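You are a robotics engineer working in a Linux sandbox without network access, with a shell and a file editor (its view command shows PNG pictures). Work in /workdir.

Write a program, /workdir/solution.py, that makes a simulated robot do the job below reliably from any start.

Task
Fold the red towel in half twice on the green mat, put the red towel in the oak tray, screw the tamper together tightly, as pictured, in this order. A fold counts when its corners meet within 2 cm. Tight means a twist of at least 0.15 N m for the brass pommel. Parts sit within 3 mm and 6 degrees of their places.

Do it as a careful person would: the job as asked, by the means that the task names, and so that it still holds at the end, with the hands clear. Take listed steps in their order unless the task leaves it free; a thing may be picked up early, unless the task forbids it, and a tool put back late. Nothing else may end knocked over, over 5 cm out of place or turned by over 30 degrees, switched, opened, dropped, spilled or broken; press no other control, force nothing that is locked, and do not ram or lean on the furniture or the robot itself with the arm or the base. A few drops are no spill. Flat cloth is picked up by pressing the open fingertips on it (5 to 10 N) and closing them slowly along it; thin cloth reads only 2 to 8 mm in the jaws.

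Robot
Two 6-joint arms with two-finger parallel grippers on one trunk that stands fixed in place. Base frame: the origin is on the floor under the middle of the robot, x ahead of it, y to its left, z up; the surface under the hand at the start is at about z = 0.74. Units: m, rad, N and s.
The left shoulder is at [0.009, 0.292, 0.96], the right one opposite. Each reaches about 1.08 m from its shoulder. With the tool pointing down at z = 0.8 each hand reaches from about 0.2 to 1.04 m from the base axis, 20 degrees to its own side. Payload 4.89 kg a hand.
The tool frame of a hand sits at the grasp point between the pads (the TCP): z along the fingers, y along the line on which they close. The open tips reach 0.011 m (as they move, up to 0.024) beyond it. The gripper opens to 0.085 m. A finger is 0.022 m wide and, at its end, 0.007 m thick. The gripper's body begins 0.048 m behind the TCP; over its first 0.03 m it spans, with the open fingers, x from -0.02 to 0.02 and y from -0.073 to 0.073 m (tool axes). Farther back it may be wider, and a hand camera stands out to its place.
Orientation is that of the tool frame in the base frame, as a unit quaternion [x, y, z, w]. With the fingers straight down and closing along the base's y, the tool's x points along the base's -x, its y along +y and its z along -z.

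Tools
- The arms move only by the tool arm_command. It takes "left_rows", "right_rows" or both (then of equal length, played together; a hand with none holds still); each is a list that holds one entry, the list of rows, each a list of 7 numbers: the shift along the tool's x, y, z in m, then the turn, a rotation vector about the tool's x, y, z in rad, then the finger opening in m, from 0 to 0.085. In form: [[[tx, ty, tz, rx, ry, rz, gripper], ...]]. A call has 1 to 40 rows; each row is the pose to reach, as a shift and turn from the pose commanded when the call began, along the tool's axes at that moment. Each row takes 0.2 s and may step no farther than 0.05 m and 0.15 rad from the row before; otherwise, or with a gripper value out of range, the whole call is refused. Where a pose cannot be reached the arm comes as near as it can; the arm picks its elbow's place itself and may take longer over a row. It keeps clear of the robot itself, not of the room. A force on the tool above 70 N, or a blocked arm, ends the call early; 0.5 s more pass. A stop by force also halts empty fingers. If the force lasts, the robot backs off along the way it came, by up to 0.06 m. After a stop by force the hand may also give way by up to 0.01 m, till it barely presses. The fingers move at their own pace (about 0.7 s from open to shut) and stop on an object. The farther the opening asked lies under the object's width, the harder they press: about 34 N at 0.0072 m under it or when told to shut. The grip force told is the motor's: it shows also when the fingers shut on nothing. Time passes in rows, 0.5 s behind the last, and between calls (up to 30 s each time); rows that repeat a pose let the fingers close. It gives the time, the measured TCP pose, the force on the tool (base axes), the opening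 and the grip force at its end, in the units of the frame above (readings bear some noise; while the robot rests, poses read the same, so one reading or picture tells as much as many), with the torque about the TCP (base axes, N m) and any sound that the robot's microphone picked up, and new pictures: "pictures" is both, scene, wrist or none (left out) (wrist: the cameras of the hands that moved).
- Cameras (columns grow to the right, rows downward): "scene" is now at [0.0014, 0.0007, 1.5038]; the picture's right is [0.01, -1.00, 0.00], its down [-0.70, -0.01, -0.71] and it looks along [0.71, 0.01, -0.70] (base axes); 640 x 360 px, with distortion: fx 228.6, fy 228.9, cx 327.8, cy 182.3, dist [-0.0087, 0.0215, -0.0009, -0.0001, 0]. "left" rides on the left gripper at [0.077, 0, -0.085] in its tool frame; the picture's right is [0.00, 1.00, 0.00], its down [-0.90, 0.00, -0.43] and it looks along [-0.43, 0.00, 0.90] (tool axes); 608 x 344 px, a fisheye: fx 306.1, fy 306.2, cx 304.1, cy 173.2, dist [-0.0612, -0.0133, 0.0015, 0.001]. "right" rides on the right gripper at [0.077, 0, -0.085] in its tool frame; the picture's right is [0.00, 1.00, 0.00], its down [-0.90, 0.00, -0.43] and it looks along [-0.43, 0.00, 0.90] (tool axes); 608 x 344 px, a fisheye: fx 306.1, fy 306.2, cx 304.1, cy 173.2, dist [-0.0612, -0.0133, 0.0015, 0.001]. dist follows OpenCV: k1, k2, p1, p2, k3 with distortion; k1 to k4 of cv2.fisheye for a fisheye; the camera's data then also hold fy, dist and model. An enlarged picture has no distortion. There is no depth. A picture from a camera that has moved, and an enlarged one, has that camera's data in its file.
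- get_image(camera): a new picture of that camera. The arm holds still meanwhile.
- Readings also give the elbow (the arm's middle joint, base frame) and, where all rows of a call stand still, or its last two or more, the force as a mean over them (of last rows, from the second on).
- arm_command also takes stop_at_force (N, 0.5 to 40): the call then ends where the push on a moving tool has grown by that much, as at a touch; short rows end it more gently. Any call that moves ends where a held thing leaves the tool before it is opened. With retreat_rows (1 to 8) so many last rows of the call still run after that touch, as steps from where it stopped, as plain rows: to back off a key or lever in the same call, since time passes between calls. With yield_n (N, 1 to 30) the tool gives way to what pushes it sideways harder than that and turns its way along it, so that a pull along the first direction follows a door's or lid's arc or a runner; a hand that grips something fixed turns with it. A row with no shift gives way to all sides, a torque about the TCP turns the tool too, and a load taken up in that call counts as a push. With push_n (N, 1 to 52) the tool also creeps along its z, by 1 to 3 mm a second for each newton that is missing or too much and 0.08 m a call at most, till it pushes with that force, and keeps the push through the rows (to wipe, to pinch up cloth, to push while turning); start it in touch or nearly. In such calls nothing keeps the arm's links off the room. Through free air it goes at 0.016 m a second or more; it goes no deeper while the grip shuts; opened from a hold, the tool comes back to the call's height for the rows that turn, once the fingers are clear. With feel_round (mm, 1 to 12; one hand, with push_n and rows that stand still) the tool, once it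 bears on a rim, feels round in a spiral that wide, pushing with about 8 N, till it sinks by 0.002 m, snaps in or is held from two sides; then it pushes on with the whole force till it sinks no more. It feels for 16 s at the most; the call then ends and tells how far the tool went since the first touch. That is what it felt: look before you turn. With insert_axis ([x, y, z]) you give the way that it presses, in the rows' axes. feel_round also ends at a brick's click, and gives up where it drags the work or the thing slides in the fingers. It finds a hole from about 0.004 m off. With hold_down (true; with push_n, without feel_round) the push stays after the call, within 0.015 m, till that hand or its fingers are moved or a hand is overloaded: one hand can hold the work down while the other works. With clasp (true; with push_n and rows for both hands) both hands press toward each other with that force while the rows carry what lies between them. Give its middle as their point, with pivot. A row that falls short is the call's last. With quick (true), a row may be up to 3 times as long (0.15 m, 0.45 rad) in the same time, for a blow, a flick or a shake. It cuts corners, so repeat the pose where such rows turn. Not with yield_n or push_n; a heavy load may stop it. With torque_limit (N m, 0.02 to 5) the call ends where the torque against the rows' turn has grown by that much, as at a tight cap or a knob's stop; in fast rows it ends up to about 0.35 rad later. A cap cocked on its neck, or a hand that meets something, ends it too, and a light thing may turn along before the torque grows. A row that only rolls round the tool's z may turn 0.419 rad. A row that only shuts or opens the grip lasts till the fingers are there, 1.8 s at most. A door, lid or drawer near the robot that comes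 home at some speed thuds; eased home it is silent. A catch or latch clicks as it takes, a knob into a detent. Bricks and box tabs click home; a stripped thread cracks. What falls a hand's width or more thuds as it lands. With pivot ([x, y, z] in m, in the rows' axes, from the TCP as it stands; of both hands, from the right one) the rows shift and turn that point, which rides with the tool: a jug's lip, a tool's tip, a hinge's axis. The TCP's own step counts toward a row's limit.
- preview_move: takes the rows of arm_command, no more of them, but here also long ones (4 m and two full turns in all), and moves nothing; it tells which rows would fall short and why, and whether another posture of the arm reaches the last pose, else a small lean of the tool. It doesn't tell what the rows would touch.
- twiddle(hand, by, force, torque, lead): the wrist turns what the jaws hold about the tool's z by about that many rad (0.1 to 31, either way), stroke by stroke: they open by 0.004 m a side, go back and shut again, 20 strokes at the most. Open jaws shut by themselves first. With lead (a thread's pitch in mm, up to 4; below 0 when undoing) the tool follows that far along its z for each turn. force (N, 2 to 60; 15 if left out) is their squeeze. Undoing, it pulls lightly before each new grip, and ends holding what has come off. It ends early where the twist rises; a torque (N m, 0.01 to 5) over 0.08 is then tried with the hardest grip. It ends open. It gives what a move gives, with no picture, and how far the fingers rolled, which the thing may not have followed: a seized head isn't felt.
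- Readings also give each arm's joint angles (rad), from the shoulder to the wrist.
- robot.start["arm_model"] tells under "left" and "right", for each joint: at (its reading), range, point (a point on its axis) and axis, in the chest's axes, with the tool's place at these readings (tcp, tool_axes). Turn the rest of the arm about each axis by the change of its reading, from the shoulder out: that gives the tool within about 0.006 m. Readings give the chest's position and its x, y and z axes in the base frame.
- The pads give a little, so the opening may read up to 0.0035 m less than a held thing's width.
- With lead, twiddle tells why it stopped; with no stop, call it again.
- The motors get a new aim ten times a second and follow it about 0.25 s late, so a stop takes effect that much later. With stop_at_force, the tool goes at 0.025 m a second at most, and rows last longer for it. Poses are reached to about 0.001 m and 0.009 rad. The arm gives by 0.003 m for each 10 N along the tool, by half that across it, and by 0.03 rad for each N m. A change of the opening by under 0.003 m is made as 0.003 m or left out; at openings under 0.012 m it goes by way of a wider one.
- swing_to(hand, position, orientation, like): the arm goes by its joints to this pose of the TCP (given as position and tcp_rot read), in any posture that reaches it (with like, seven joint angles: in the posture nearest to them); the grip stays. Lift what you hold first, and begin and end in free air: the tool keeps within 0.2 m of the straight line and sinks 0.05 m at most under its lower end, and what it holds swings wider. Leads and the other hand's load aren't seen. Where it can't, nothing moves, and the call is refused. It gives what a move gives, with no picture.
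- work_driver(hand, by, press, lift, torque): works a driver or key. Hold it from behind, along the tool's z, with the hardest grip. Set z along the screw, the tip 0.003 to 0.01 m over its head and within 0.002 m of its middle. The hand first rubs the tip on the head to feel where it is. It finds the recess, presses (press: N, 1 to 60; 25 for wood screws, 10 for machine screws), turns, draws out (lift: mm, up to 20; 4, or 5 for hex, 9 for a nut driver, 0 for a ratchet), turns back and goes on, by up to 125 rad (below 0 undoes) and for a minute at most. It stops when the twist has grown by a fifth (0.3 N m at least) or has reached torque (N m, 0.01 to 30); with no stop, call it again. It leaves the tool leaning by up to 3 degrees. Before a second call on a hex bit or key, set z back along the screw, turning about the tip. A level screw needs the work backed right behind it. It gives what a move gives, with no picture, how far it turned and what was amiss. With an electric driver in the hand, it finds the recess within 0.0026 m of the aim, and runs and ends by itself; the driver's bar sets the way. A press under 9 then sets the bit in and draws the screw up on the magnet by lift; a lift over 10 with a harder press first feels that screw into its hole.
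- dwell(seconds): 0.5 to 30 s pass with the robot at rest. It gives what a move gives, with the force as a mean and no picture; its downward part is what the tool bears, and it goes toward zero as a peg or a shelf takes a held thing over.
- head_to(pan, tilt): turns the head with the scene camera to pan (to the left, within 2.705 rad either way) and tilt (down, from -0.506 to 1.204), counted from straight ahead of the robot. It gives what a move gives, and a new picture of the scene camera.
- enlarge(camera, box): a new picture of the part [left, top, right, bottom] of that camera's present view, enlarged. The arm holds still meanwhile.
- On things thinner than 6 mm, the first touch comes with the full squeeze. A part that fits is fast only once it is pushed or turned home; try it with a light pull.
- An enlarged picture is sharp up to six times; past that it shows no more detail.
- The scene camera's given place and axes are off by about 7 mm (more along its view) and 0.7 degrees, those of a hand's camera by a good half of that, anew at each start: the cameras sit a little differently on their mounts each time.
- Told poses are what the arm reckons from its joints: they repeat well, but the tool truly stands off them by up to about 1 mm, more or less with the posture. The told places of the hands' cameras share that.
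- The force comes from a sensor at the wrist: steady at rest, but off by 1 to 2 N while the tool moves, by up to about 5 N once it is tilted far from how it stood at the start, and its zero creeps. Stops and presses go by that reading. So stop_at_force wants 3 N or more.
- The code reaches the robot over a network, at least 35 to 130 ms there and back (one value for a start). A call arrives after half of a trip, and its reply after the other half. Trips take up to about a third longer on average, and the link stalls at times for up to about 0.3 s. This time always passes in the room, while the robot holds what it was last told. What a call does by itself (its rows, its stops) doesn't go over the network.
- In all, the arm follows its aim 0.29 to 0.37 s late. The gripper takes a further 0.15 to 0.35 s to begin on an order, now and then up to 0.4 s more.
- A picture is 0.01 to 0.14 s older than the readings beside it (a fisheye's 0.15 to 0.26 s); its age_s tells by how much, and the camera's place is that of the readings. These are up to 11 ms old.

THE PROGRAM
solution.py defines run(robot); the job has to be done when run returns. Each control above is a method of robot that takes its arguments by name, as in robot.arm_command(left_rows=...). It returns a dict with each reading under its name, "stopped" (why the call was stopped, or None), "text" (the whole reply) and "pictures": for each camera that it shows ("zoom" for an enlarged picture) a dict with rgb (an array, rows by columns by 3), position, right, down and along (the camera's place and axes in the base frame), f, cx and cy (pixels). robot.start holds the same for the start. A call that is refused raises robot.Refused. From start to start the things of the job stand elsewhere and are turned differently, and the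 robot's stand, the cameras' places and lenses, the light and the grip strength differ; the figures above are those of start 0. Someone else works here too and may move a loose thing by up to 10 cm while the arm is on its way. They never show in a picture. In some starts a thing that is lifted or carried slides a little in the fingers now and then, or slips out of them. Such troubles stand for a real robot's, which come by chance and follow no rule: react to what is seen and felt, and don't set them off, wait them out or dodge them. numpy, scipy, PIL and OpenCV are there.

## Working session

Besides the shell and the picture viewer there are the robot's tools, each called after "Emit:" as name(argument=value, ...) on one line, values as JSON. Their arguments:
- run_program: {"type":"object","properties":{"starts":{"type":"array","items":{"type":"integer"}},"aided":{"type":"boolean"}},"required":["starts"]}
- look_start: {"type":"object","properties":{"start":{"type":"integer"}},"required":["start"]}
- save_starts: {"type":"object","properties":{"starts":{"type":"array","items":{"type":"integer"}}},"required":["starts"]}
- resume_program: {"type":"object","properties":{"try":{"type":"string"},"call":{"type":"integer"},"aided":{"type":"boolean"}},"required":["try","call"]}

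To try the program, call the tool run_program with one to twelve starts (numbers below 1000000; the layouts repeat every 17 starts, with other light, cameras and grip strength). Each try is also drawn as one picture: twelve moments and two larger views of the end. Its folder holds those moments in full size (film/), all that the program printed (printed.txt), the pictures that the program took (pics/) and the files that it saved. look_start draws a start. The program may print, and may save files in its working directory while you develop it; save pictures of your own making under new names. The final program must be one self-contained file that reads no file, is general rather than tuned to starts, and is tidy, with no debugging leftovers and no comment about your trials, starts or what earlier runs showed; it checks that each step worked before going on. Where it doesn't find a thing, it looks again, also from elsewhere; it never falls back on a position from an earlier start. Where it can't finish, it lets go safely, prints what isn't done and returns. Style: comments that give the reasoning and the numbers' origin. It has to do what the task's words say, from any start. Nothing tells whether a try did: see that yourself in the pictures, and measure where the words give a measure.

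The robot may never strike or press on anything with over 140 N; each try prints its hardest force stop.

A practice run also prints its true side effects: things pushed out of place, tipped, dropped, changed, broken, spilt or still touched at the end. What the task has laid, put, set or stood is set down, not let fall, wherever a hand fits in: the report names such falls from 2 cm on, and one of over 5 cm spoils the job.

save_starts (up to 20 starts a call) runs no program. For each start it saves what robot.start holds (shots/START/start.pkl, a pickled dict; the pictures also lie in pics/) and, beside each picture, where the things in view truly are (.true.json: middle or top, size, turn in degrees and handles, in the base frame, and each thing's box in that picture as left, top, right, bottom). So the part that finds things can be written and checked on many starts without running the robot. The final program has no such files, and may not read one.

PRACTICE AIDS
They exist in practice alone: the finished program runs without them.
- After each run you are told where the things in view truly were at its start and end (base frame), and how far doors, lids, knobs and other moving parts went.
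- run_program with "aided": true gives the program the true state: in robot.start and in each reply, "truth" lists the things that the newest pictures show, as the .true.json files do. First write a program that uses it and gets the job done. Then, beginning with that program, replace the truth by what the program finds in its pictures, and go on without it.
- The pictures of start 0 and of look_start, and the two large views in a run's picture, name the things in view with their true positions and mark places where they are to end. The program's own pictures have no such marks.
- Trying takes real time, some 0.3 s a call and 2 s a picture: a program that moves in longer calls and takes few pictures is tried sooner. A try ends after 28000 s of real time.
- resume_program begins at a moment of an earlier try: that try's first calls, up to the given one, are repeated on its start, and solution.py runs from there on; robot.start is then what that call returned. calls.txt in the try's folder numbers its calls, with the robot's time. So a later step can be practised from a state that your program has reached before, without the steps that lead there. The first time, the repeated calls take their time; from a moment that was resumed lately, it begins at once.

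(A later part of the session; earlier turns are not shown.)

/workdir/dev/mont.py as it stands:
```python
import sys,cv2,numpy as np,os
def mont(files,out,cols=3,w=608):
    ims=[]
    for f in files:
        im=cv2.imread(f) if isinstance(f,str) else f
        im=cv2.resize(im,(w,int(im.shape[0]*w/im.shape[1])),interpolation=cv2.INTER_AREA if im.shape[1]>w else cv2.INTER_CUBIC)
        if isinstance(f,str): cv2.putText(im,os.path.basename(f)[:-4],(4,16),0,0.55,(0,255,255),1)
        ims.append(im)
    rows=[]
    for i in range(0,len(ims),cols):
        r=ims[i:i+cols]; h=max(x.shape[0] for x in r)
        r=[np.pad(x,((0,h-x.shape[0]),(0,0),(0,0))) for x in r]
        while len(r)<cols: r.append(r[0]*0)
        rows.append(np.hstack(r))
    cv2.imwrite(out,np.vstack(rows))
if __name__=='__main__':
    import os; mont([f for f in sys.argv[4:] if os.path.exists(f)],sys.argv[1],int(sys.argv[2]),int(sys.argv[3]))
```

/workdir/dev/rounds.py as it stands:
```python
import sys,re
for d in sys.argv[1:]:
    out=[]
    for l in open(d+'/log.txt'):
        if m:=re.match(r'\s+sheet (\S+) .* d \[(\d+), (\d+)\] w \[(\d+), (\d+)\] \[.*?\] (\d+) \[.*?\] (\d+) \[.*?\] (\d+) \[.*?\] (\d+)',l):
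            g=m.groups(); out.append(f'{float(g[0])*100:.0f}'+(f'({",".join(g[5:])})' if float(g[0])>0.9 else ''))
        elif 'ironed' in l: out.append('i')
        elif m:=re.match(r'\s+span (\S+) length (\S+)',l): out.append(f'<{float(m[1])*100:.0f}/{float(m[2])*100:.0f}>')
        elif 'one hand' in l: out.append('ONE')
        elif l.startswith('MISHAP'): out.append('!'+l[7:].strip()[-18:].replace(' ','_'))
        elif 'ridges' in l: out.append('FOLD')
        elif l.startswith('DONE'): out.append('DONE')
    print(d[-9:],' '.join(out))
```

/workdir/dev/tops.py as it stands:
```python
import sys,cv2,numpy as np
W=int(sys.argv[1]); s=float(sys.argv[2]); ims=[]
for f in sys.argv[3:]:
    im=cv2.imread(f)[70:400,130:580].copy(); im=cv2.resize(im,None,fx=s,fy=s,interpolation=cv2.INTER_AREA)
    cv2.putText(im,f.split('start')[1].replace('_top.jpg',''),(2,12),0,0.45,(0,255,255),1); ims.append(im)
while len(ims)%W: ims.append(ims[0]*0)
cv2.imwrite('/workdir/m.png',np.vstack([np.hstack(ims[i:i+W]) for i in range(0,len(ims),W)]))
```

```bash
cd /workdir; python3 dev/rounds.py runs/062_start* runs/063_start* runs/064_start*; ls runs | tail -30 | tr '\n' ' '
```

```text
62_start2 100(2,2,23,5) i 101(2,2,0,2) i 99(6,3,1,5) i 98(6,2,10,3) i 99(6,2,8,10)
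63_start0 24 <31/17> 51 <25/23> 70 <40/17> 58 <32/18> 51 <34/38> !out_of_the_fingers ONE 45 <30/19> 78 <38/19> 59 <32/23> 97(3,11,5,7) <31/22> 94(3,11,31,12) <33/22> 101(9,4,3,18) i 102(8,4,4,12) i 102(8,4,4,10) FOLD 52 i 26 !layers_were_caught ONE
3_start10 24 <29/21> 57 <24/22> 72 <41/18> 58 <32/24> 96(12,6,7,7) <31/22> 99(5,4,14,6) <32/23> 101(14,5,4,15) i 100(15,5,7,9) i 100(8,5,5,10) FOLD 51 i 26 25 DONE
3_start11 24 <34/15> 61 <30/22> 86 <28/23> 88 <27/22> 91(5,1,16,10) <32/23> 92(3,3,6,20) <29/21> 101(5,6,15,0) i 101(5,6,8,1) FOLD 51 i 26 25 DONE
63_start3 29 <31/14> 46 <26/19> 68 <27/21> 86 !out_of_the_fingers ONE 38 <28/15> 35 <40/14> 59 !out_of_the_fingers ONE
63_start4 30 <36/15> 57 <29/19> 43 !out_of_the_fingers ONE 39 <40/19> 56 <31/22> 57 <31/21> 75 <36/16> 58 <30/21> 50 <32/22> 67 <33/19> !s_not_lie_open_yet
63_start6 28 <31/16> 39 <36/20> 61 <30/23> 93(4,4,5,9) <33/22> 101(2,6,15,4) i 102(2,6,7,4) FOLD 52 i 26 23 !folded_in_the_tray 7 ONE 22 ONE 19 ONE 21 <11/16> 31 <16/33> 74 <35/14> 45 <32/21> !s_not_lie_open_yet
63_start7 26 <32/18> 56 <28/19> 76 <28/22> 88 <28/22> 80 <40/13> 51 <21/33> 82 <36/15> !s_not_lie_open_yet 49 <27/23> 75 <32/21> 58 <34/13> 45 <31/18> 95(7,2,2,6) i 101(7,2,2,13) i 92(8,0,1,17) ONE 34 <24/16> 44 <32/19> !s_not_lie_open_yet
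63_start9 29 <38/16> 58 <28/20> 43 <19/31> 79 <24/18> 40 <34/15> 41 <23/22> 66 !out_of_the_fingers ONE 30 !out_of_the_fingers ONE
64_start0 24 <28/15> 42 <30/22> 78 <29/23> 99(3,0,17,1) i 100(4,1,2,1) FOLD 51 i 26 27 DONE
4_start10 24 <28/22> 46 <35/12> 45 <21/36> 61 <21/33> 79 <40/15> 55 <28/23> 93(2,19,15,9) <40/16> 56 <32/19> !s_not_lie_open_yet 40 <37/11> 38 <30/16> 37 <38/10> 41 <27/21> 38 <33/9> 31 <39/16> 49 <29/22> 86 <43/17> !out_of_the_fingers ONE
4_start11 24 <29/19> 43 <31/17> 56 <31/22> 81 <32/22> 99(3,7,17,6) i 100(3,7,3,1) FOLD 52 i 25 21 !folded_in_the_tray 11 ONE 31 <23/17> 42 <30/23> 99(2,3,14,18) i 100(2,3,4,20) i 96(3,3,2,24) <31/22> 100(2,16,11,3) i 100(2,16,4,4) i 100(2,4,4,5) FOLD 50 i 24 24 DONE
64_start3 29 <31/14> 57 <32/22> 98(0,1,5,5) i 101(0,3,2,2) FOLD 51 i 26 26 DONE
64_start4 30 <38/16> 57 <28/22> 80 <26/22> 74 <26/24> 100(4,3,2,12) i 99(5,3,8,15) i 100(5,3,7,19) <32/24> 90(4,15,0,0) <31/24> 100(5,4,6,10) i 101(5,3,9,14) i 102(5,4,6,22) <32/24> 98(5,14,11,7) i 100(4,15,8,10) i 100(5,14,8,10) <31/24> !s_not_lie_open_yet 102(5,13,9,2) i 100(3,13,15,6) i 99(7,13,17,5) i 100(5,13,13,2) <30/24> 101(4,13,20,2) i 101(4,14,23,9) i 101(5,14,23,8) i 101(5,14,23,8) <30/24> 102(5,14,13,3) i 101(4,14,17,6) i 102(5,14,18,5) i 102(4,15,18,6) <31/23> 90(5,14,12,0) <31/23> 88 <32/23> 88 <41/16> 54 <29/23> 91(17,1,8,13) <32/23> !s_not_lie_open_yet
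64_start6 28 <31/19> 72 <31/23> 100(3,1,6,16) i 99(3,2,10,9) FOLD 51 i 25 24 DONE
64_start7 26 <31/15> 57 <29/19> 63 <29/20> 69 <25/23> 87 <29/22> 89 <27/21> 92(10,5,9,18) <29/21> 91(4,5,14,1) <29/23> !s_not_lie_open_yet 97(9,2,4,2) <34/20> 85 <35/18> 82 <35/17> 59 <42/14> 59 <30/21> 96(11,5,0,9) i 96(11,5,3,5) i 100(12,4,10,4) <32/21> 98(4,3,15,7) i 100(4,3,4,8) FOLD 52 i 26 26 DONE
64_start9 29 <38/15> 58 <25/23> 75 <27/22> 83 <27/24> 86 <27/23> 76 <27/24> 86 <28/23> 77 <28/33> !out_of_the_fingers ONE 59 <22/19> 61 <35/18> 57 <30/22> 97(8,11,11,10) i 97(7,12,5,10) i 98(10,13,7,8) <31/23> 88 <30/23> 99(11,4,7,12) i 100(11,4,14,14) i 100(11,4,13,15) i 99(6,5,9,14) <31/24> 99(11,3,6,11) i 98(12,4,12,17) i 98(11,4,15,15) i 99(6,2,8,15) <30/22> 98(9,3,11,10) i 98(11,3,16,14) i 99(11,4,14,14) i 98(5,3,9,14) <33/22> !s_not_lie_open_yet
060_start1 060_start106 060_start109 060_start114 060_start2 060_start5 060_start8 061_start1 061_start106 061_start114 061_start2 061_start5 061_start8 062_start2 063_start0 063_start10 063_start11 063_start3 063_start4 063_start6 063_start7 063_start9 064_start0 064_start10 064_start11 064_start3 064_start4 064_start6 064_start7 064_start9 
```

```bash
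cd /workdir; grep -n "clamped\|raised\|drawn out\|laid\|open\|shut\|over tray\|free\|MISHAP\|END\|tray " runs/064_start11/log.txt | tail -60 | cut -c1-260
```

```text
15:[40s] laid [[760,-12,743],[875,-180,759],[810,-8,746],[832,105,743]] 0.35 [137,184,204,115,50,289] w 3.2 3.2 
25:[72s] laid [[665,45,743],[876,-191,755],[738,-76,743],[854,155,743]] 0.5 [219,180,317,258,141,347] w 2.4 2.4 
35:[104s] laid [[875,115,754],[875,-190,749],[710,-242,743],[655,110,743]] 0.81 [220,173,305,356,393,372] w 3.2 3.2 
45:[136s] laid [[661,155,743],[646,-195,743],[874,-194,749],[875,121,747]] 0.97 [217,228,350,315,409,390] w 2.9 1.6 
53:  free True
57:[192s] laid [[604,-168,742],[608,-163,741],[608,83,729],[602,69,757]] 0.5 [237,246,6,32,251,233] w 2.9 2.4 
61:[208s] clamped [[608,-158,758],[609,-156,757],[609,83,728],[602,69,756]] 0.52 [227,241,2,32,243,225] w 85.1 2.4 
64:  free True
66:[231s] open [[615,80,765],[619,84,764],[610,82,733],[606,77,746]] 0.25 [21,32,6,14,32,23] w 22.1 21.6 
67:[234s] free [[612,82,750],[615,84,750],[609,82,733],[606,76,747]] 0.25 [9,18,4,16,17,12] w 22.1 21.6 
71:  tray 0.9169999957084656 [0.854, 0.287] -1.719 true [0.856, 0.287, 0.746] -92.0
73:[265s] clamped [[615,84,763],[615,83,764],[609,79,751],[610,75,757]] 0.25 [12,15,1,7,14,12] w 4.5 40.8 
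74:[267s] raised [[616,84,778],[615,83,780],[609,79,766],[610,75,772]] 0.25 [12,16,2,7,15,12] w 4.5 40.8 
75:[275s] laid [[690,85,773],[689,83,775],[671,63,757],[681,76,770]] 0.22 [13,32,3,21,33,12] w 4.5 40.8 
76:[276s] open [[687,86,772],[687,85,773],[674,59,760],[682,75,771]] 0.22 [12,32,1,21,32,11] w 25.3 40.8 
77:[278s] shut [[688,85,773],[688,84,775],[672,61,758],[681,75,770]] 0.22 [13,33,2,21,33,12] w 4.5 40.8 
78:[284s] over tray [[936,340,994],[936,339,995],[925,337,990],[926,332,992]] 0.09 [13,12,1,5,12,13] w 4.5 40.8 
79:  tray 0.6159999966621399 [0.858, 0.287] 0.0 true [0.856, 0.287, 0.746] -92.0
80:[289s] laid [[777,346,777],[777,344,779],[765,339,767],[771,336,775]] 0.2 [12,18,3,10,17,11] w 4.5 40.8 
81:[290s] open [[779,347,776],[779,346,778],[768,340,767],[774,336,775]] 0.2 [12,17,2,11,16,12] w 25.3 40.8 
82:[293s] free [[764,346,751],[764,345,753],[760,338,747],[760,334,749]] 0.2 [13,10,2,4,10,12] w 25.3 40.8 
83:  tray 0.9039999842643738 [0.854, 0.287] -1.719 true [0.856, 0.287, 0.746] -92.0
86:MISHAP the towel does not lie folded in the tray
91:  tray 0.902999997138977 [0.856, 0.287] -1.719 true [0.856, 0.287, 0.746] -92.0
92:  tray 0.8769999742507935 [0.856, 0.287] -1.719 true [0.856, 0.287, 0.746] -92.0
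106:[373s] laid [[714,1,744],[794,92,748],[711,103,749],[876,-165,760]] 0.37 [232,84,121,315,102,270] w 2.4 1.9 
116:[406s] laid [[666,-212,746],[672,136,753],[879,106,756],[886,-187,743]] 0.92 [221,209,348,293,383,388] w 2.4 2.4 
132:[468s] laid [[876,-195,760],[875,125,765],[660,159,743],[662,-177,762]] 0.96 [215,219,320,337,415,370] w 2.4 1.6 
146:  free True
150:[546s] laid [[602,79,734],[599,70,744],[608,-169,734],[611,-164,734]] 0.48 [243,239,14,6,248,235] w 1.9 2.9 
154:[562s] clamped [[602,79,735],[599,69,743],[603,-162,760],[611,-159,755]] 0.49 [239,232,13,10,242,229] w 84.8 2.4 
157:  free True
159:[583s] open [[607,78,736],[607,71,747],[606,71,767],[623,69,776]] 0.25 [44,20,13,19,32,33] w 22.4 21.6 
160:[586s] free [[607,78,735],[606,72,746],[602,75,749],[615,73,763]] 0.25 [30,6,13,19,15,19] w 22.4 21.6 
164:  tray 0.9129999876022339 [0.854, 0.287] -1.719 true [0.856, 0.287, 0.746] -92.0
166:[618s] clamped [[608,76,754],[611,75,763],[608,75,768],[609,71,767]] 0.25 [14,6,10,4,14,6] w 4.5 40.3 
167:[619s] raised [[608,75,767],[611,75,777],[608,75,782],[609,71,782]] 0.25 [16,6,10,4,15,7] w 4.5 40.3 
168:[627s] laid [[678,76,766],[683,75,774],[685,75,779],[685,71,779]] 0.24 [16,5,9,4,15,7] w 4.5 40.3 
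169:[629s] open [[680,75,767],[685,74,774],[685,76,780],[696,68,785]] 0.24 [25,6,9,14,14,17] w 25.3 40.3 
170:[631s] shut [[679,75,767],[685,73,776],[685,73,781],[684,69,780]] 0.24 [15,5,11,4,15,6] w 4.5 40.3 
171:[637s] over tray [[925,342,991],[932,339,997],[933,338,1003],[933,334,1001]] 0.09 [15,6,10,4,15,6] w 4.5 40.3 
172:  tray 0.6919999718666077 [0.858, 0.287] -1.719 true [0.856, 0.287, 0.746] -92.0
173:[642s] laid [[769,346,770],[775,343,780],[774,343,785],[774,339,784]] 0.25 [16,5,12,4,16,6] w 4.5 40.3 
174:[643s] open [[770,346,771],[775,345,778],[775,346,784],[785,338,789]] 0.25 [25,6,9,14,14,16] w 25.3 40.3 
175:[646s] free [[759,347,748],[761,344,757],[760,348,760],[766,338,769]] 0.26 [24,5,10,15,12,14] w 25.3 40.3 
176:  tray 0.9049999713897705 [0.854, 0.287] -1.719 true [0.856, 0.287, 0.746] -92.0
179:[649s] END [[759,347,748],[761,344,757],[760,348,760],[766,338,769]] 0.26 [24,5,10,15,12,14] w 85.1 40.3 
```

```bash
cd /workdir; ls runs/064_start11/ | tr '\n' ' '; echo; ls runs/064_start11/d*_w.jpg; python3 dev/mont.py m.png 4 330 runs/064_start11/d*_w.jpg runs/064_start0/d*_w.jpg runs/063_start6/d*_w.jpg
```

```text
calls.txt d001_top.jpg d002_sheet.jpg d003_hang.jpg d004_top.jpg d005_sheet.jpg d006_hang.jpg d007_top.jpg d008_sheet.jpg d009_hang.jpg d010_top.jpg d011_sheet.jpg d012_hang.jpg d013_top.jpg d014_top.jpg d015_hem.jpg d016_top.jpg d017_top.jpg d018_w.jpg d019_tray.jpg d020_tray.jpg d021_tray.jpg d022_top.jpg d023_w.jpg d024_top.jpg d025_top.jpg d026_top.jpg d027_tray.jpg d028_tray.jpg d029_sheet.jpg d030_top.jpg d031_sheet.jpg d032_hang.jpg d033_top.jpg d034_sheet.jpg d035_hang.jpg d036_top.jpg d037_top.jpg d038_top.jpg d039_sheet.jpg d040_hang.jpg d041_top.jpg d042_top.jpg d043_top.jpg d044_hem.jpg d045_top.jpg d046_top.jpg d047_w.jpg d048_tray.jpg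 d049_tray.jpg d050_tray.jpg d051_top.jpg d052_w.jpg film film.png k001.png k001.txt k004.png k004.txt k007.png k007.txt k010.png k010.txt k013.png k013.txt k014.png k014.txt k016.png k016.txt k017.png k017.txt k022.png k022.txt k024.png k024.txt k025.png k025.txt k026.png k026.txt k030.png k030.txt k033.png k033.txt k036.png k036.txt k037.png k037.txt k038.png k038.txt k041.png k041.txt k042.png k042.txt k043.png k043.txt k045.png k045.txt k046.png k046.txt k051.png k051.txt log.txt pics printed.txt solution.py 
runs/064_start11/d018_w.jpg
runs/064_start11/d023_w.jpg
runs/064_start11/d047_w.jpg
runs/064_start11/d052_w.jpg
```

View /workdir/m.png

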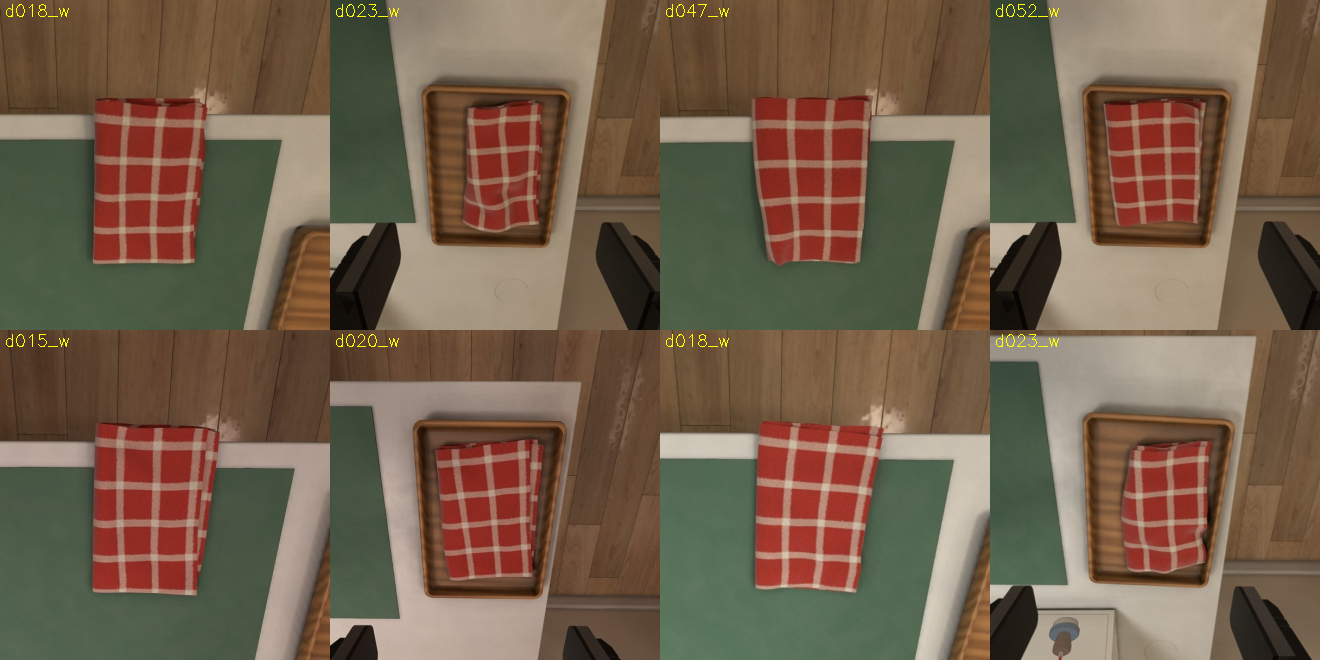

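```bash
cd /workdir; python3 dev/tops.py 7 0.5 $(ls runs/064_start10/d*_top.jpg | head -14) $(ls runs/063_start7/d*_top.jpg | head -14) $(ls runs/064_start7/d*_top.jpg | head -14)
```

```text
(no output)
```

View /workdir/m.png

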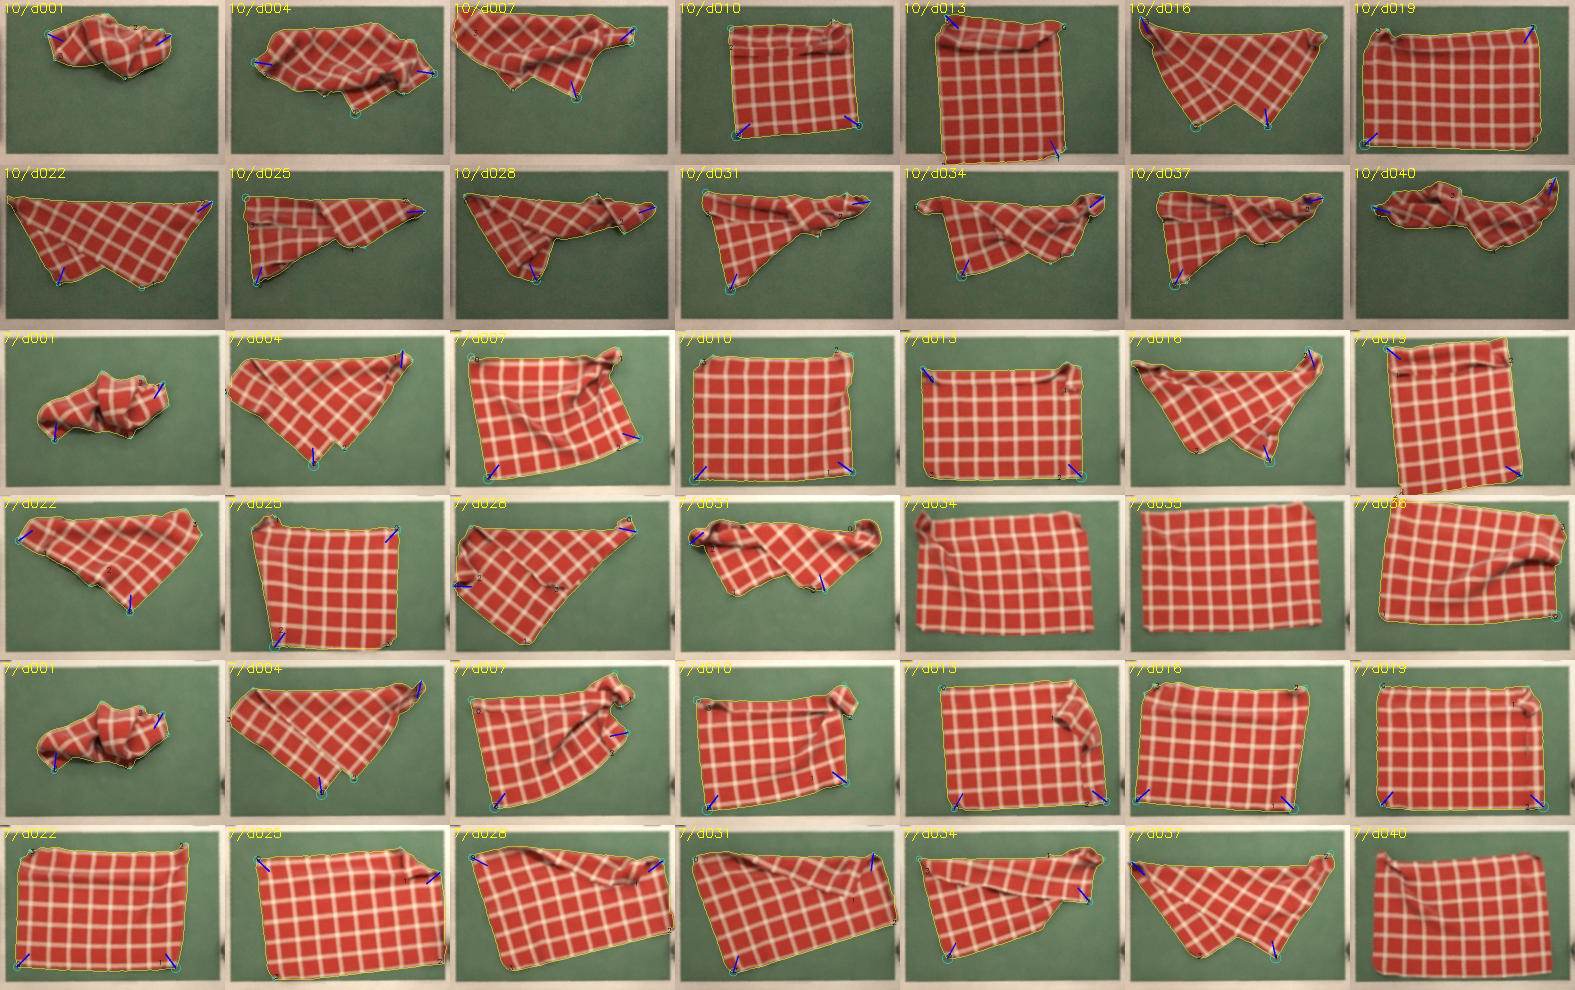

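```bash
cd /workdir; cat > dev/outcomes.py <<'EOF'
import re,sys,glob,numpy as np,ast,collections
rows=[]
for d in sys.argv[1:]:
    try: L=open(d+'/log.txt').read().split('\n')
    except: continue
    C=None; share=None; pend=None
    for l in L:
        if m:=re.match(r'\[\d+s\] look (\[\[.*?\]\]) (\S+)',l):
            C=np.array(ast.literal_eval(m[1]))/1000; lo=float(m[2])
            if pend and pend.get('laid'): pend['next']=lo; rows.append(pend)
            pend=None; share=lo
        elif m:=re.match(r'\s+pair (\[.*?\]) (\[.*?\]) (\S+) (\S+) hem (\S+)',l):
            if C is None: continue
            a,b=np.array(ast.literal_eval(m[1])),np.array(ast.literal_eval(m[2]))
            da,db=[np.linalg.norm(C[:,:2]-p,axis=1) for p in (a,b)]
            i,j=da.argmin(),db.argmin()
            kind={frozenset((0,3)):'short',frozenset((1,2)):'short',frozenset((0,1)):'long',frozenset((2,3)):'long'}.get(frozenset((i,j)),'same' if i==j else 'diag')
            pend=dict(run=d[5:],kind=kind,d=sorted([da.min(),db.min()]),apart=np.linalg.norm(a-b),hem=float(m[5]),share=share,c=(float(m[3]),float(m[4])))
        elif pend and (m:=re.match(r'\s+span (\S+) length (\S+)',l)): pend['span']=float(m[1]); pend['length']=float(m[2]); pend['laid']=True
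g=collections.defaultdict(list)
for r in rows:
    k=(r['kind'],0 if r['d'][1]<0.012 else 1 if r['d'][1]<0.025 else 2 if r['d'][1]<0.045 else 3, 'hi' if r['share']>0.72 else 'lo')
    g[k].append(r)
for k in sorted(g):
    v=g[k]; print(k,len(v),'apart',np.round(np.percentile([r['apart'] for r in v],[10,50,90])*1000),'span',np.round(np.percentile([r['span'] for r in v],[10,50,90])*1000),'next',sorted(int(100*r['next']) for r in v))
print()
for r in sorted(rows,key=lambda r:r['hem']):
    if r['kind']=='long' and r['d'][1]<0.025 and r['share']<0.72: print(f"{r['hem']:.2f}:{r['next']:.2f}/{r['apart']*1000:.0f}/{r['span']*1000:.0f}",end=' ')
EOF
python3 dev/outcomes.py runs/05[5-9]_* runs/06*
```

```text
('diag', 0, 'hi') 3 apart [369. 410. 418.] span [385. 396. 400.] next [52, 55, 55]
('diag', 0, 'lo') 6 apart [320. 358. 391.] span [382. 398. 412.] next [36, 54, 55, 56, 57, 63]
('diag', 1, 'hi') 3 apart [413. 414. 426.] span [387. 409. 411.] next [50, 52, 59]
('diag', 1, 'lo') 5 apart [243. 245. 362.] span [299. 315. 384.] next [48, 48, 51, 53, 54]
('diag', 2, 'hi') 3 apart [348. 383. 402.] span [333. 370. 396.] next [48, 54, 56]
('diag', 2, 'lo') 17 apart [241. 298. 362.] span [282. 347. 375.] next [28, 30, 37, 42, 42, 43, 43, 47, 52, 53, 53, 53, 55, 56, 57, 61, 61]
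('diag', 3, 'hi') 3 apart [363. 367. 369.] span [354. 364. 379.] next [45, 55, 56]
('diag', 3, 'lo') 30 apart [241. 266. 351.] span [270. 310. 366.] next [31, 35, 35, 38, 38, 38, 39, 39, 40, 40, 40, 41, 42, 42, 43, 43, 46, 47, 52, 52, 53, 53, 54, 54, 55, 55, 55, 57, 57, 68]
('long', 0, 'hi') 81 apart [338. 347. 352.] span [303. 313. 326.] next [68, 84, 84, 84, 85, 86, 86, 87, 87, 87, 87, 87, 87, 87, 87, 87, 87, 87, 87, 87, 87, 87, 88, 88, 88, 88, 88, 89, 89, 89, 89, 90, 90, 90, 91, 92, 92, 93, 94, 94, 95, 95, 96, 96, 96, 96, 96, 96, 96, 97, 97, 97, 97, 97, 97, 97, 97, 97, 97, 97, 97, 97, 97, 98, 98, 98, 98, 98, 98, 98, 98, 99, 99, 99, 99, 99, 99, 99, 99, 100, 100]
('long', 0, 'lo') 14 apart [274. 315. 343.] span [300. 306. 323.] next [47, 48, 50, 85, 87, 91, 92, 94, 95, 96, 97, 97, 98, 99]
('long', 1, 'hi') 16 apart [323. 343. 351.] span [284. 307. 318.] next [69, 80, 81, 83, 83, 87, 87, 87, 88, 91, 91, 93, 93, 98, 99, 99]
('long', 1, 'lo') 19 apart [287. 306. 345.] span [274. 290. 320.] next [25, 39, 41, 46, 56, 60, 61, 61, 73, 75, 76, 77, 80, 85, 88, 92, 93, 94, 98]
('long', 2, 'hi') 34 apart [302. 329. 359.] span [270. 310. 327.] next [38, 56, 75, 76, 81, 82, 82, 82, 83, 83, 84, 84, 85, 85, 85, 85, 86, 86, 86, 87, 87, 87, 88, 88, 88, 89, 89, 92, 92, 94, 95, 97, 98, 99]
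('long', 2, 'lo') 22 apart [287. 320. 349.] span [248. 302. 330.] next [33, 41, 41, 43, 52, 63, 65, 69, 71, 72, 72, 75, 76, 76, 76, 77, 79, 80, 83, 85, 88, 94]
('long', 3, 'hi') 9 apart [289. 300. 369.] span [240. 269. 342.] next [38, 77, 77, 77, 80, 81, 84, 85, 85]
('long', 3, 'lo') 23 apart [249. 292. 327.] span [227. 273. 303.] next [28, 30, 35, 36, 36, 42, 56, 60, 65, 66, 67, 70, 70, 73, 74, 82, 83, 84, 84, 85, 85, 91, 97]
('short', 0, 'lo') 4 apart [168. 195. 235.] span [171. 209. 215.] next [43, 60, 72, 79]
('short', 1, 'hi') 1 apart [237. 237. 237.] span [186. 186. 186.] next [76]
('short', 1, 'lo') 2 apart [232. 234. 235.] span [191. 198. 205.] next [79, 79]
('short', 3, 'lo') 3 apart [205. 216. 237.] span [150. 199. 217.] next [23, 23, 49]

0.00:0.41/299/325 0.00:0.39/348/319 0.17:0.25/303/295 0.28:0.57/355/314 0.49:0.50/343/316 0.50:0.46/334/310 0.51:0.95/308/305 0.54:0.80/317/284 0.58:0.85/290/290 0.62:0.61/277/275 0.69:0.94/311/301 0.72:0.48/310/300 0.73:0.47/323/283 0.74:0.73/290/275 0.75:0.92/333/279 0.75:0.92/328/322 0.80:0.60/295/272 0.81:0.76/304/270 0.83:0.61/300/287 0.85:0.94/338/325 0.85:0.93/344/299 0.86:0.75/262/308 0.90:0.97/274/313 0.91:0.96/274/323 0.92:0.77/306/280 0.94:0.88/344/286 0.96:0.91/337/302 1.00:0.98/317/306 1.00:0.98/315/305 1.00:0.87/271/307 1.00:0.99/353/330 1.00:0.97/313/313 
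```

```bash
cd /workdir; python3 dev/outcomes.py runs/06[1-4]* | grep "^('long"; cat > /tmp/q.py <<'EOF'
import re,glob,ast,numpy as np
# list post-lay tops after true long-hem picks
out=[]
for d in sorted(glob.glob('/workdir/runs/06[1-4]*')):
    tops=sorted(glob.glob(d+'/d*_top.jpg')); k=-1; pend=None
    for l in open(d+'/log.txt'):
        if m:=re.match(r'\[\d+s\] look (\[\[.*?\]\]) (\S+)',l):
            k+=1; C=np.array(ast.literal_eval(m[1]))/1000
            if pend and len(pend)>1: out.append((float(m[2]),tops[k-1],tops[k],pend))
            pend=None
        elif m:=re.match(r'\s+pair (\[.*?\]) (\[.*?\])',l):
            a,b=np.array(ast.literal_eval(m[1])),np.array(ast.literal_eval(m[2]))
            da,db=[np.linalg.norm(C[:,:2]-p,axis=1) for p in (a,b)]
            if {da.argmin(),db.argmin()} in ({0,1},{2,3}) and max(da.min(),db.min())<0.016: pend=[(int(da.argmin()),int(db.argmin()))]
        elif pend and (m:=re.search(r'taut .* w (\S+) (\S+)',l)): pend+= [m[1],m[2]]
        elif pend and (m:=re.match(r'\s+span (\S+) length (\S+)',l)): pend+=[m[1],m[2]]
out.sort()
for o in out: print(o[0],o[2][14:],o[3])
open('/tmp/files','w').write(' '.join(f for o in out if o[0]<0.945 for f in o[1:3]))
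EOF
python3 /tmp/q.py; python3 dev/tops.py 8 0.44 $(cat /tmp/files)
```

```text
('long', 0, 'hi') 20 apart [335. 349. 355.] span [303. 314. 325.] next [87, 87, 94, 97, 97, 97, 97, 97, 97, 97, 98, 98, 98, 98, 98, 99, 99, 99, 99, 100]
('long', 0, 'lo') 9 apart [274. 311. 345.] span [301. 307. 324.] next [48, 50, 87, 91, 94, 95, 96, 97, 99]
('long', 1, 'hi') 4 apart [306. 324. 344.] span [271. 296. 311.] next [69, 91, 98, 99]
('long', 1, 'lo') 11 apart [290. 333. 348.] span [275. 287. 319.] next [39, 56, 61, 73, 76, 77, 85, 88, 92, 93, 94]
('long', 2, 'hi') 18 apart [301. 316. 355.] span [270. 289. 312.] next [56, 75, 76, 82, 85, 85, 86, 86, 87, 87, 87, 88, 89, 92, 92, 94, 98, 99]
('long', 2, 'lo') 16 apart [284. 320. 349.] span [250. 304. 333.] next [33, 41, 41, 43, 52, 63, 65, 69, 71, 75, 76, 76, 80, 83, 88, 94]
('long', 3, 'hi') 8 apart [288. 306. 370.] span [258. 272. 343.] next [38, 77, 77, 80, 81, 84, 85, 85]
('long', 3, 'lo') 17 apart [256. 291. 318.] span [232. 273. 306.] next [28, 36, 36, 56, 60, 65, 66, 67, 70, 70, 73, 82, 83, 84, 85, 91, 97]
0.48 063_start4/d024_top.jpg [(0, 1), '1.5', '2.4', '0.3', '0.207']
0.5 063_start0/d013_top.jpg [(2, 3), '2.7', '1.6', '0.316', '0.183']
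0.87 061_start1/d010_top.jpg [(0, 1), '1.6', '2.3', '0.307', '0.234']
0.87 064_start4/d018_top.jpg [(3, 2), '2.0', '1.5', '0.32', '0.243']
0.87 064_start9/d040_top.jpg [(3, 2), '3.2', '2.0', '0.311', '0.228']
0.91 063_start6/d010_top.jpg [(0, 1), '1.5', '2.9', '0.302', '0.228']
0.92 064_start10/d019_top.jpg [(3, 2), '3.5', '1.9', '0.279', '0.228']
0.93 064_start7/d040_top.jpg [(0, 1), '2.4', '2.4', '0.299', '0.213']
0.94 064_start7/d045_top.jpg [(3, 2), '2.4', '1.6', '0.315', '0.213']
0.94 064_start9/d035_top.jpg [(3, 2), '3.2', '2.0', '0.301', '0.216']
0.95 064_start11/d036_top.jpg [(2, 3), '2.4', '2.4', '0.305', '0.234']
0.96 064_start3/d007_top.jpg [(0, 1), '2.0', '1.5', '0.323', '0.216']
0.97 061_start106/d013_top.jpg [(0, 1), '1.9', '2.6', '0.306', '0.234']
0.97 061_start5/d014_top.jpg [(3, 2), '2.4', '1.9', '0.303', '0.225']
0.97 064_start4/d026_top.jpg [(3, 2), '2.8', '1.5', '0.322', '0.243']
0.97 064_start4/d031_top.jpg [(3, 2), '2.4', '1.5', '0.306', '0.243']
0.97 064_start6/d007_top.jpg [(0, 1), '2.0', '2.4', '0.313', '0.234']
0.97 064_start9/d043_top.jpg [(0, 1), '1.6', '3.2', '0.298', '0.228']
0.97 064_start9/d049_top.jpg [(0, 1), '1.6', '3.6', '0.313', '0.237']
0.97 064_start9/d055_top.jpg [(0, 1), '1.6', '2.8', '0.303', '0.225']
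0.98 061_start2/d010_top.jpg [(3, 2), '2.0', '1.6', '0.317', '0.216']
0.98 063_start10/d016_top.jpg [(3, 2), '2.7', '1.6', '0.308', '0.225']
0.98 063_start6/d013_top.jpg [(3, 2), '2.9', '2.0', '0.326', '0.222']
0.98 064_start11/d013_top.jpg [(3, 2), '2.9', '1.6', '0.322', '0.216']
0.98 064_start4/d021_top.jpg [(0, 1), '2.0', '2.4', '0.308', '0.237']
0.99 061_start1/d013_top.jpg [(3, 2), '2.9', '1.6', '0.323', '0.222']
0.99 061_start5/d010_top.jpg [(3, 2), '1.9', '1.6', '0.33', '0.219']
0.99 063_start0/d032_top.jpg [(0, 1), '2.0', '2.3', '0.326', '0.225']
0.99 063_start10/d019_top.jpg [(0, 1), '1.6', '1.9', '0.325', '0.231']
0.99 064_start11/d041_top.jpg [(1, 0), '2.4', '1.6', '0.31', '0.225']
1.0 061_start8/d010_top.jpg [(3, 2), '2.2', '1.9', '0.321', '0.225']
```

View /workdir/m.png

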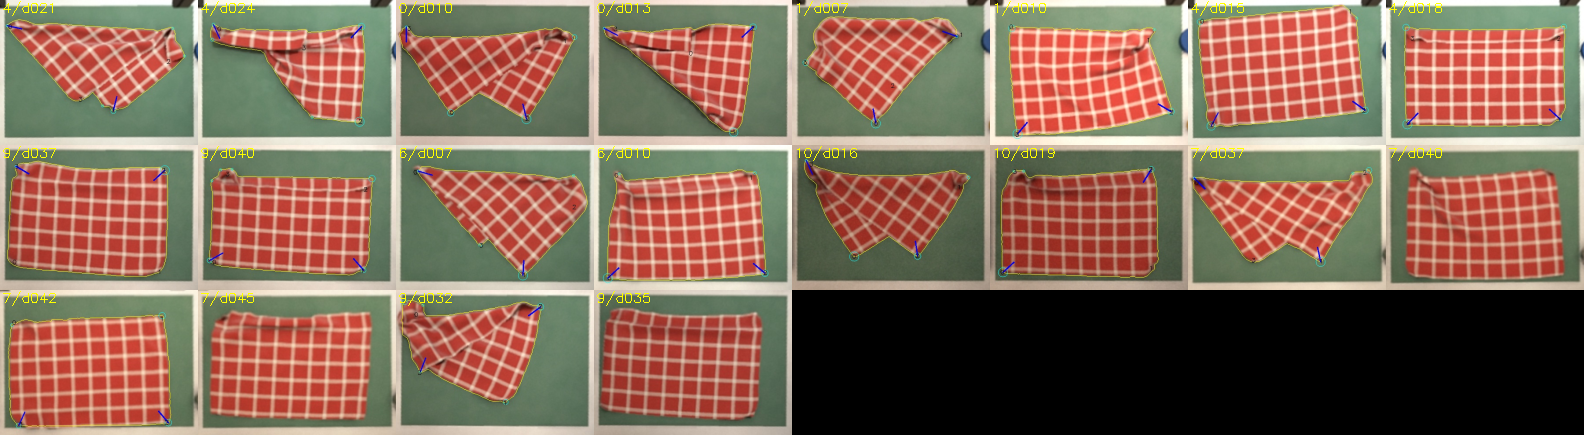

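```bash
cd /workdir; grep -H -B1 "SLIP" runs/0[4-6]*/log.txt | grep -v "^--" | sed -E 's/\[\[.*\]\] //; s#runs/##; s#/log.txt##' | cut -c1-170 | tail -60
```

```text
052_start3-[149s] hanging 0.1 [12,17,35,38,44,26] w 2.4 1.5 
052_start3:[153s] SLIP 0.26 [14,3,16,27,17,26] w 2.4 1.5 STOP stopped in row 18 (left hand): the force on the tool passed its limit at 70 N (the readings are from
053_start3-[160s] hanging 0.09 [20,12,39,41,43,32] w 2.4 1.5 
053_start3:[164s] SLIP 0.25 [21,4,8,14,9,14] w 2.4 1.5 STOP stopped in row 18 (left hand): the force on the tool passed its limit at 70 N (the readings are from
060_start2-  span 0.335 length 0.33
060_start2:[611s] SLIP 0.54 [159,139,204,274,321,136] w 2.7 0.0 
060_start8-[901s] pinched 0.45 [163,181,264,161,314,130] w 1.5 1.5 
060_start8:[903s] SLIP 0.26 [209,142,292,187,349,125] w 1.5 0.0 STOP stopped in row 7 (right hand): the held thing left the tool; the commanded pose is now the measured 
060_start8-[1306s] lifted 0.19 [193,240,330,278,395,341] w 3.3 1.5 
060_start8:[1308s] SLIP 0.2 [203,63,203,318,182,363] w 3.3 0.4 STOP stopped in row 8 (left hand): the force on the tool changed by as much as was asked; the commanded p
063_start0-  span 0.335 length 0.381
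063_start0:[164s] SLIP 0.39 [110,58,300,146,254,195] w 0.0 2.0 
063_start3-[118s] lifted 0.12 [211,216,227,281,364,293] w 1.5 3.2 
063_start3:[120s] SLIP 0.14 [210,104,340,246,360,203] w 1.5 0.0 STOP stopped in row 4 (left hand): the force on the tool changed by as much as was asked; the commanded p
063_start3-[220s] pinched 0.56 [211,164,317,315,386,172] w 2.4 1.5 
063_start3:[225s] SLIP 0.22 [220,175,256,299,128,390] w 2.4 0.0 STOP stopped in row 16 (right hand): the held thing left the tool; the commanded pose is now the measured
063_start4-[84s] lifted 0.19 [155,182,293,111,162,291] w 1.3 3.2 
063_start4:[86s] SLIP 0.27 [165,199,272,239,102,323] w 0.4 3.2 STOP stopped in row 10 (left hand): the held thing left the tool; the commanded pose is now the measured 
063_start9-[200s] pinched 0.61 [132,208,254,214,311,251] w 2.4 2.0 
063_start9:[203s] SLIP 0.2 [156,217,230,313,389,120] w 0.0 2.0 STOP stopped in row 10 (left hand): the held thing left the tool; the commanded pose is now the measured 
063_start9-[233s] pinched 0.28 [179,106,248,170,345,74] w 2.8 2.8 
063_start9:[235s] SLIP 0.21 [188,199,269,259,403,83] w 0.0 2.8 STOP stopped in row 5 (left hand): the held thing left the tool; the commanded pose is now the measured o
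063_start9-  one hand right
063_start9:[245s] SLIP 0.24 [77,165,132,247,182,143] w 40.0 0.0 STOP stopped in row 14 (right hand): the held thing left the tool; the commanded pose is now the measured
064_start10-  span 0.43 length 0.168
064_start10:[538s] SLIP 0.46 [200,212,302,316,339,156] w 0.0 1.6 
064_start9-  span 0.283 length 0.327
064_start9:[273s] SLIP 0.45 [135,149,161,144,12,268] w 2.4 0.0 
```

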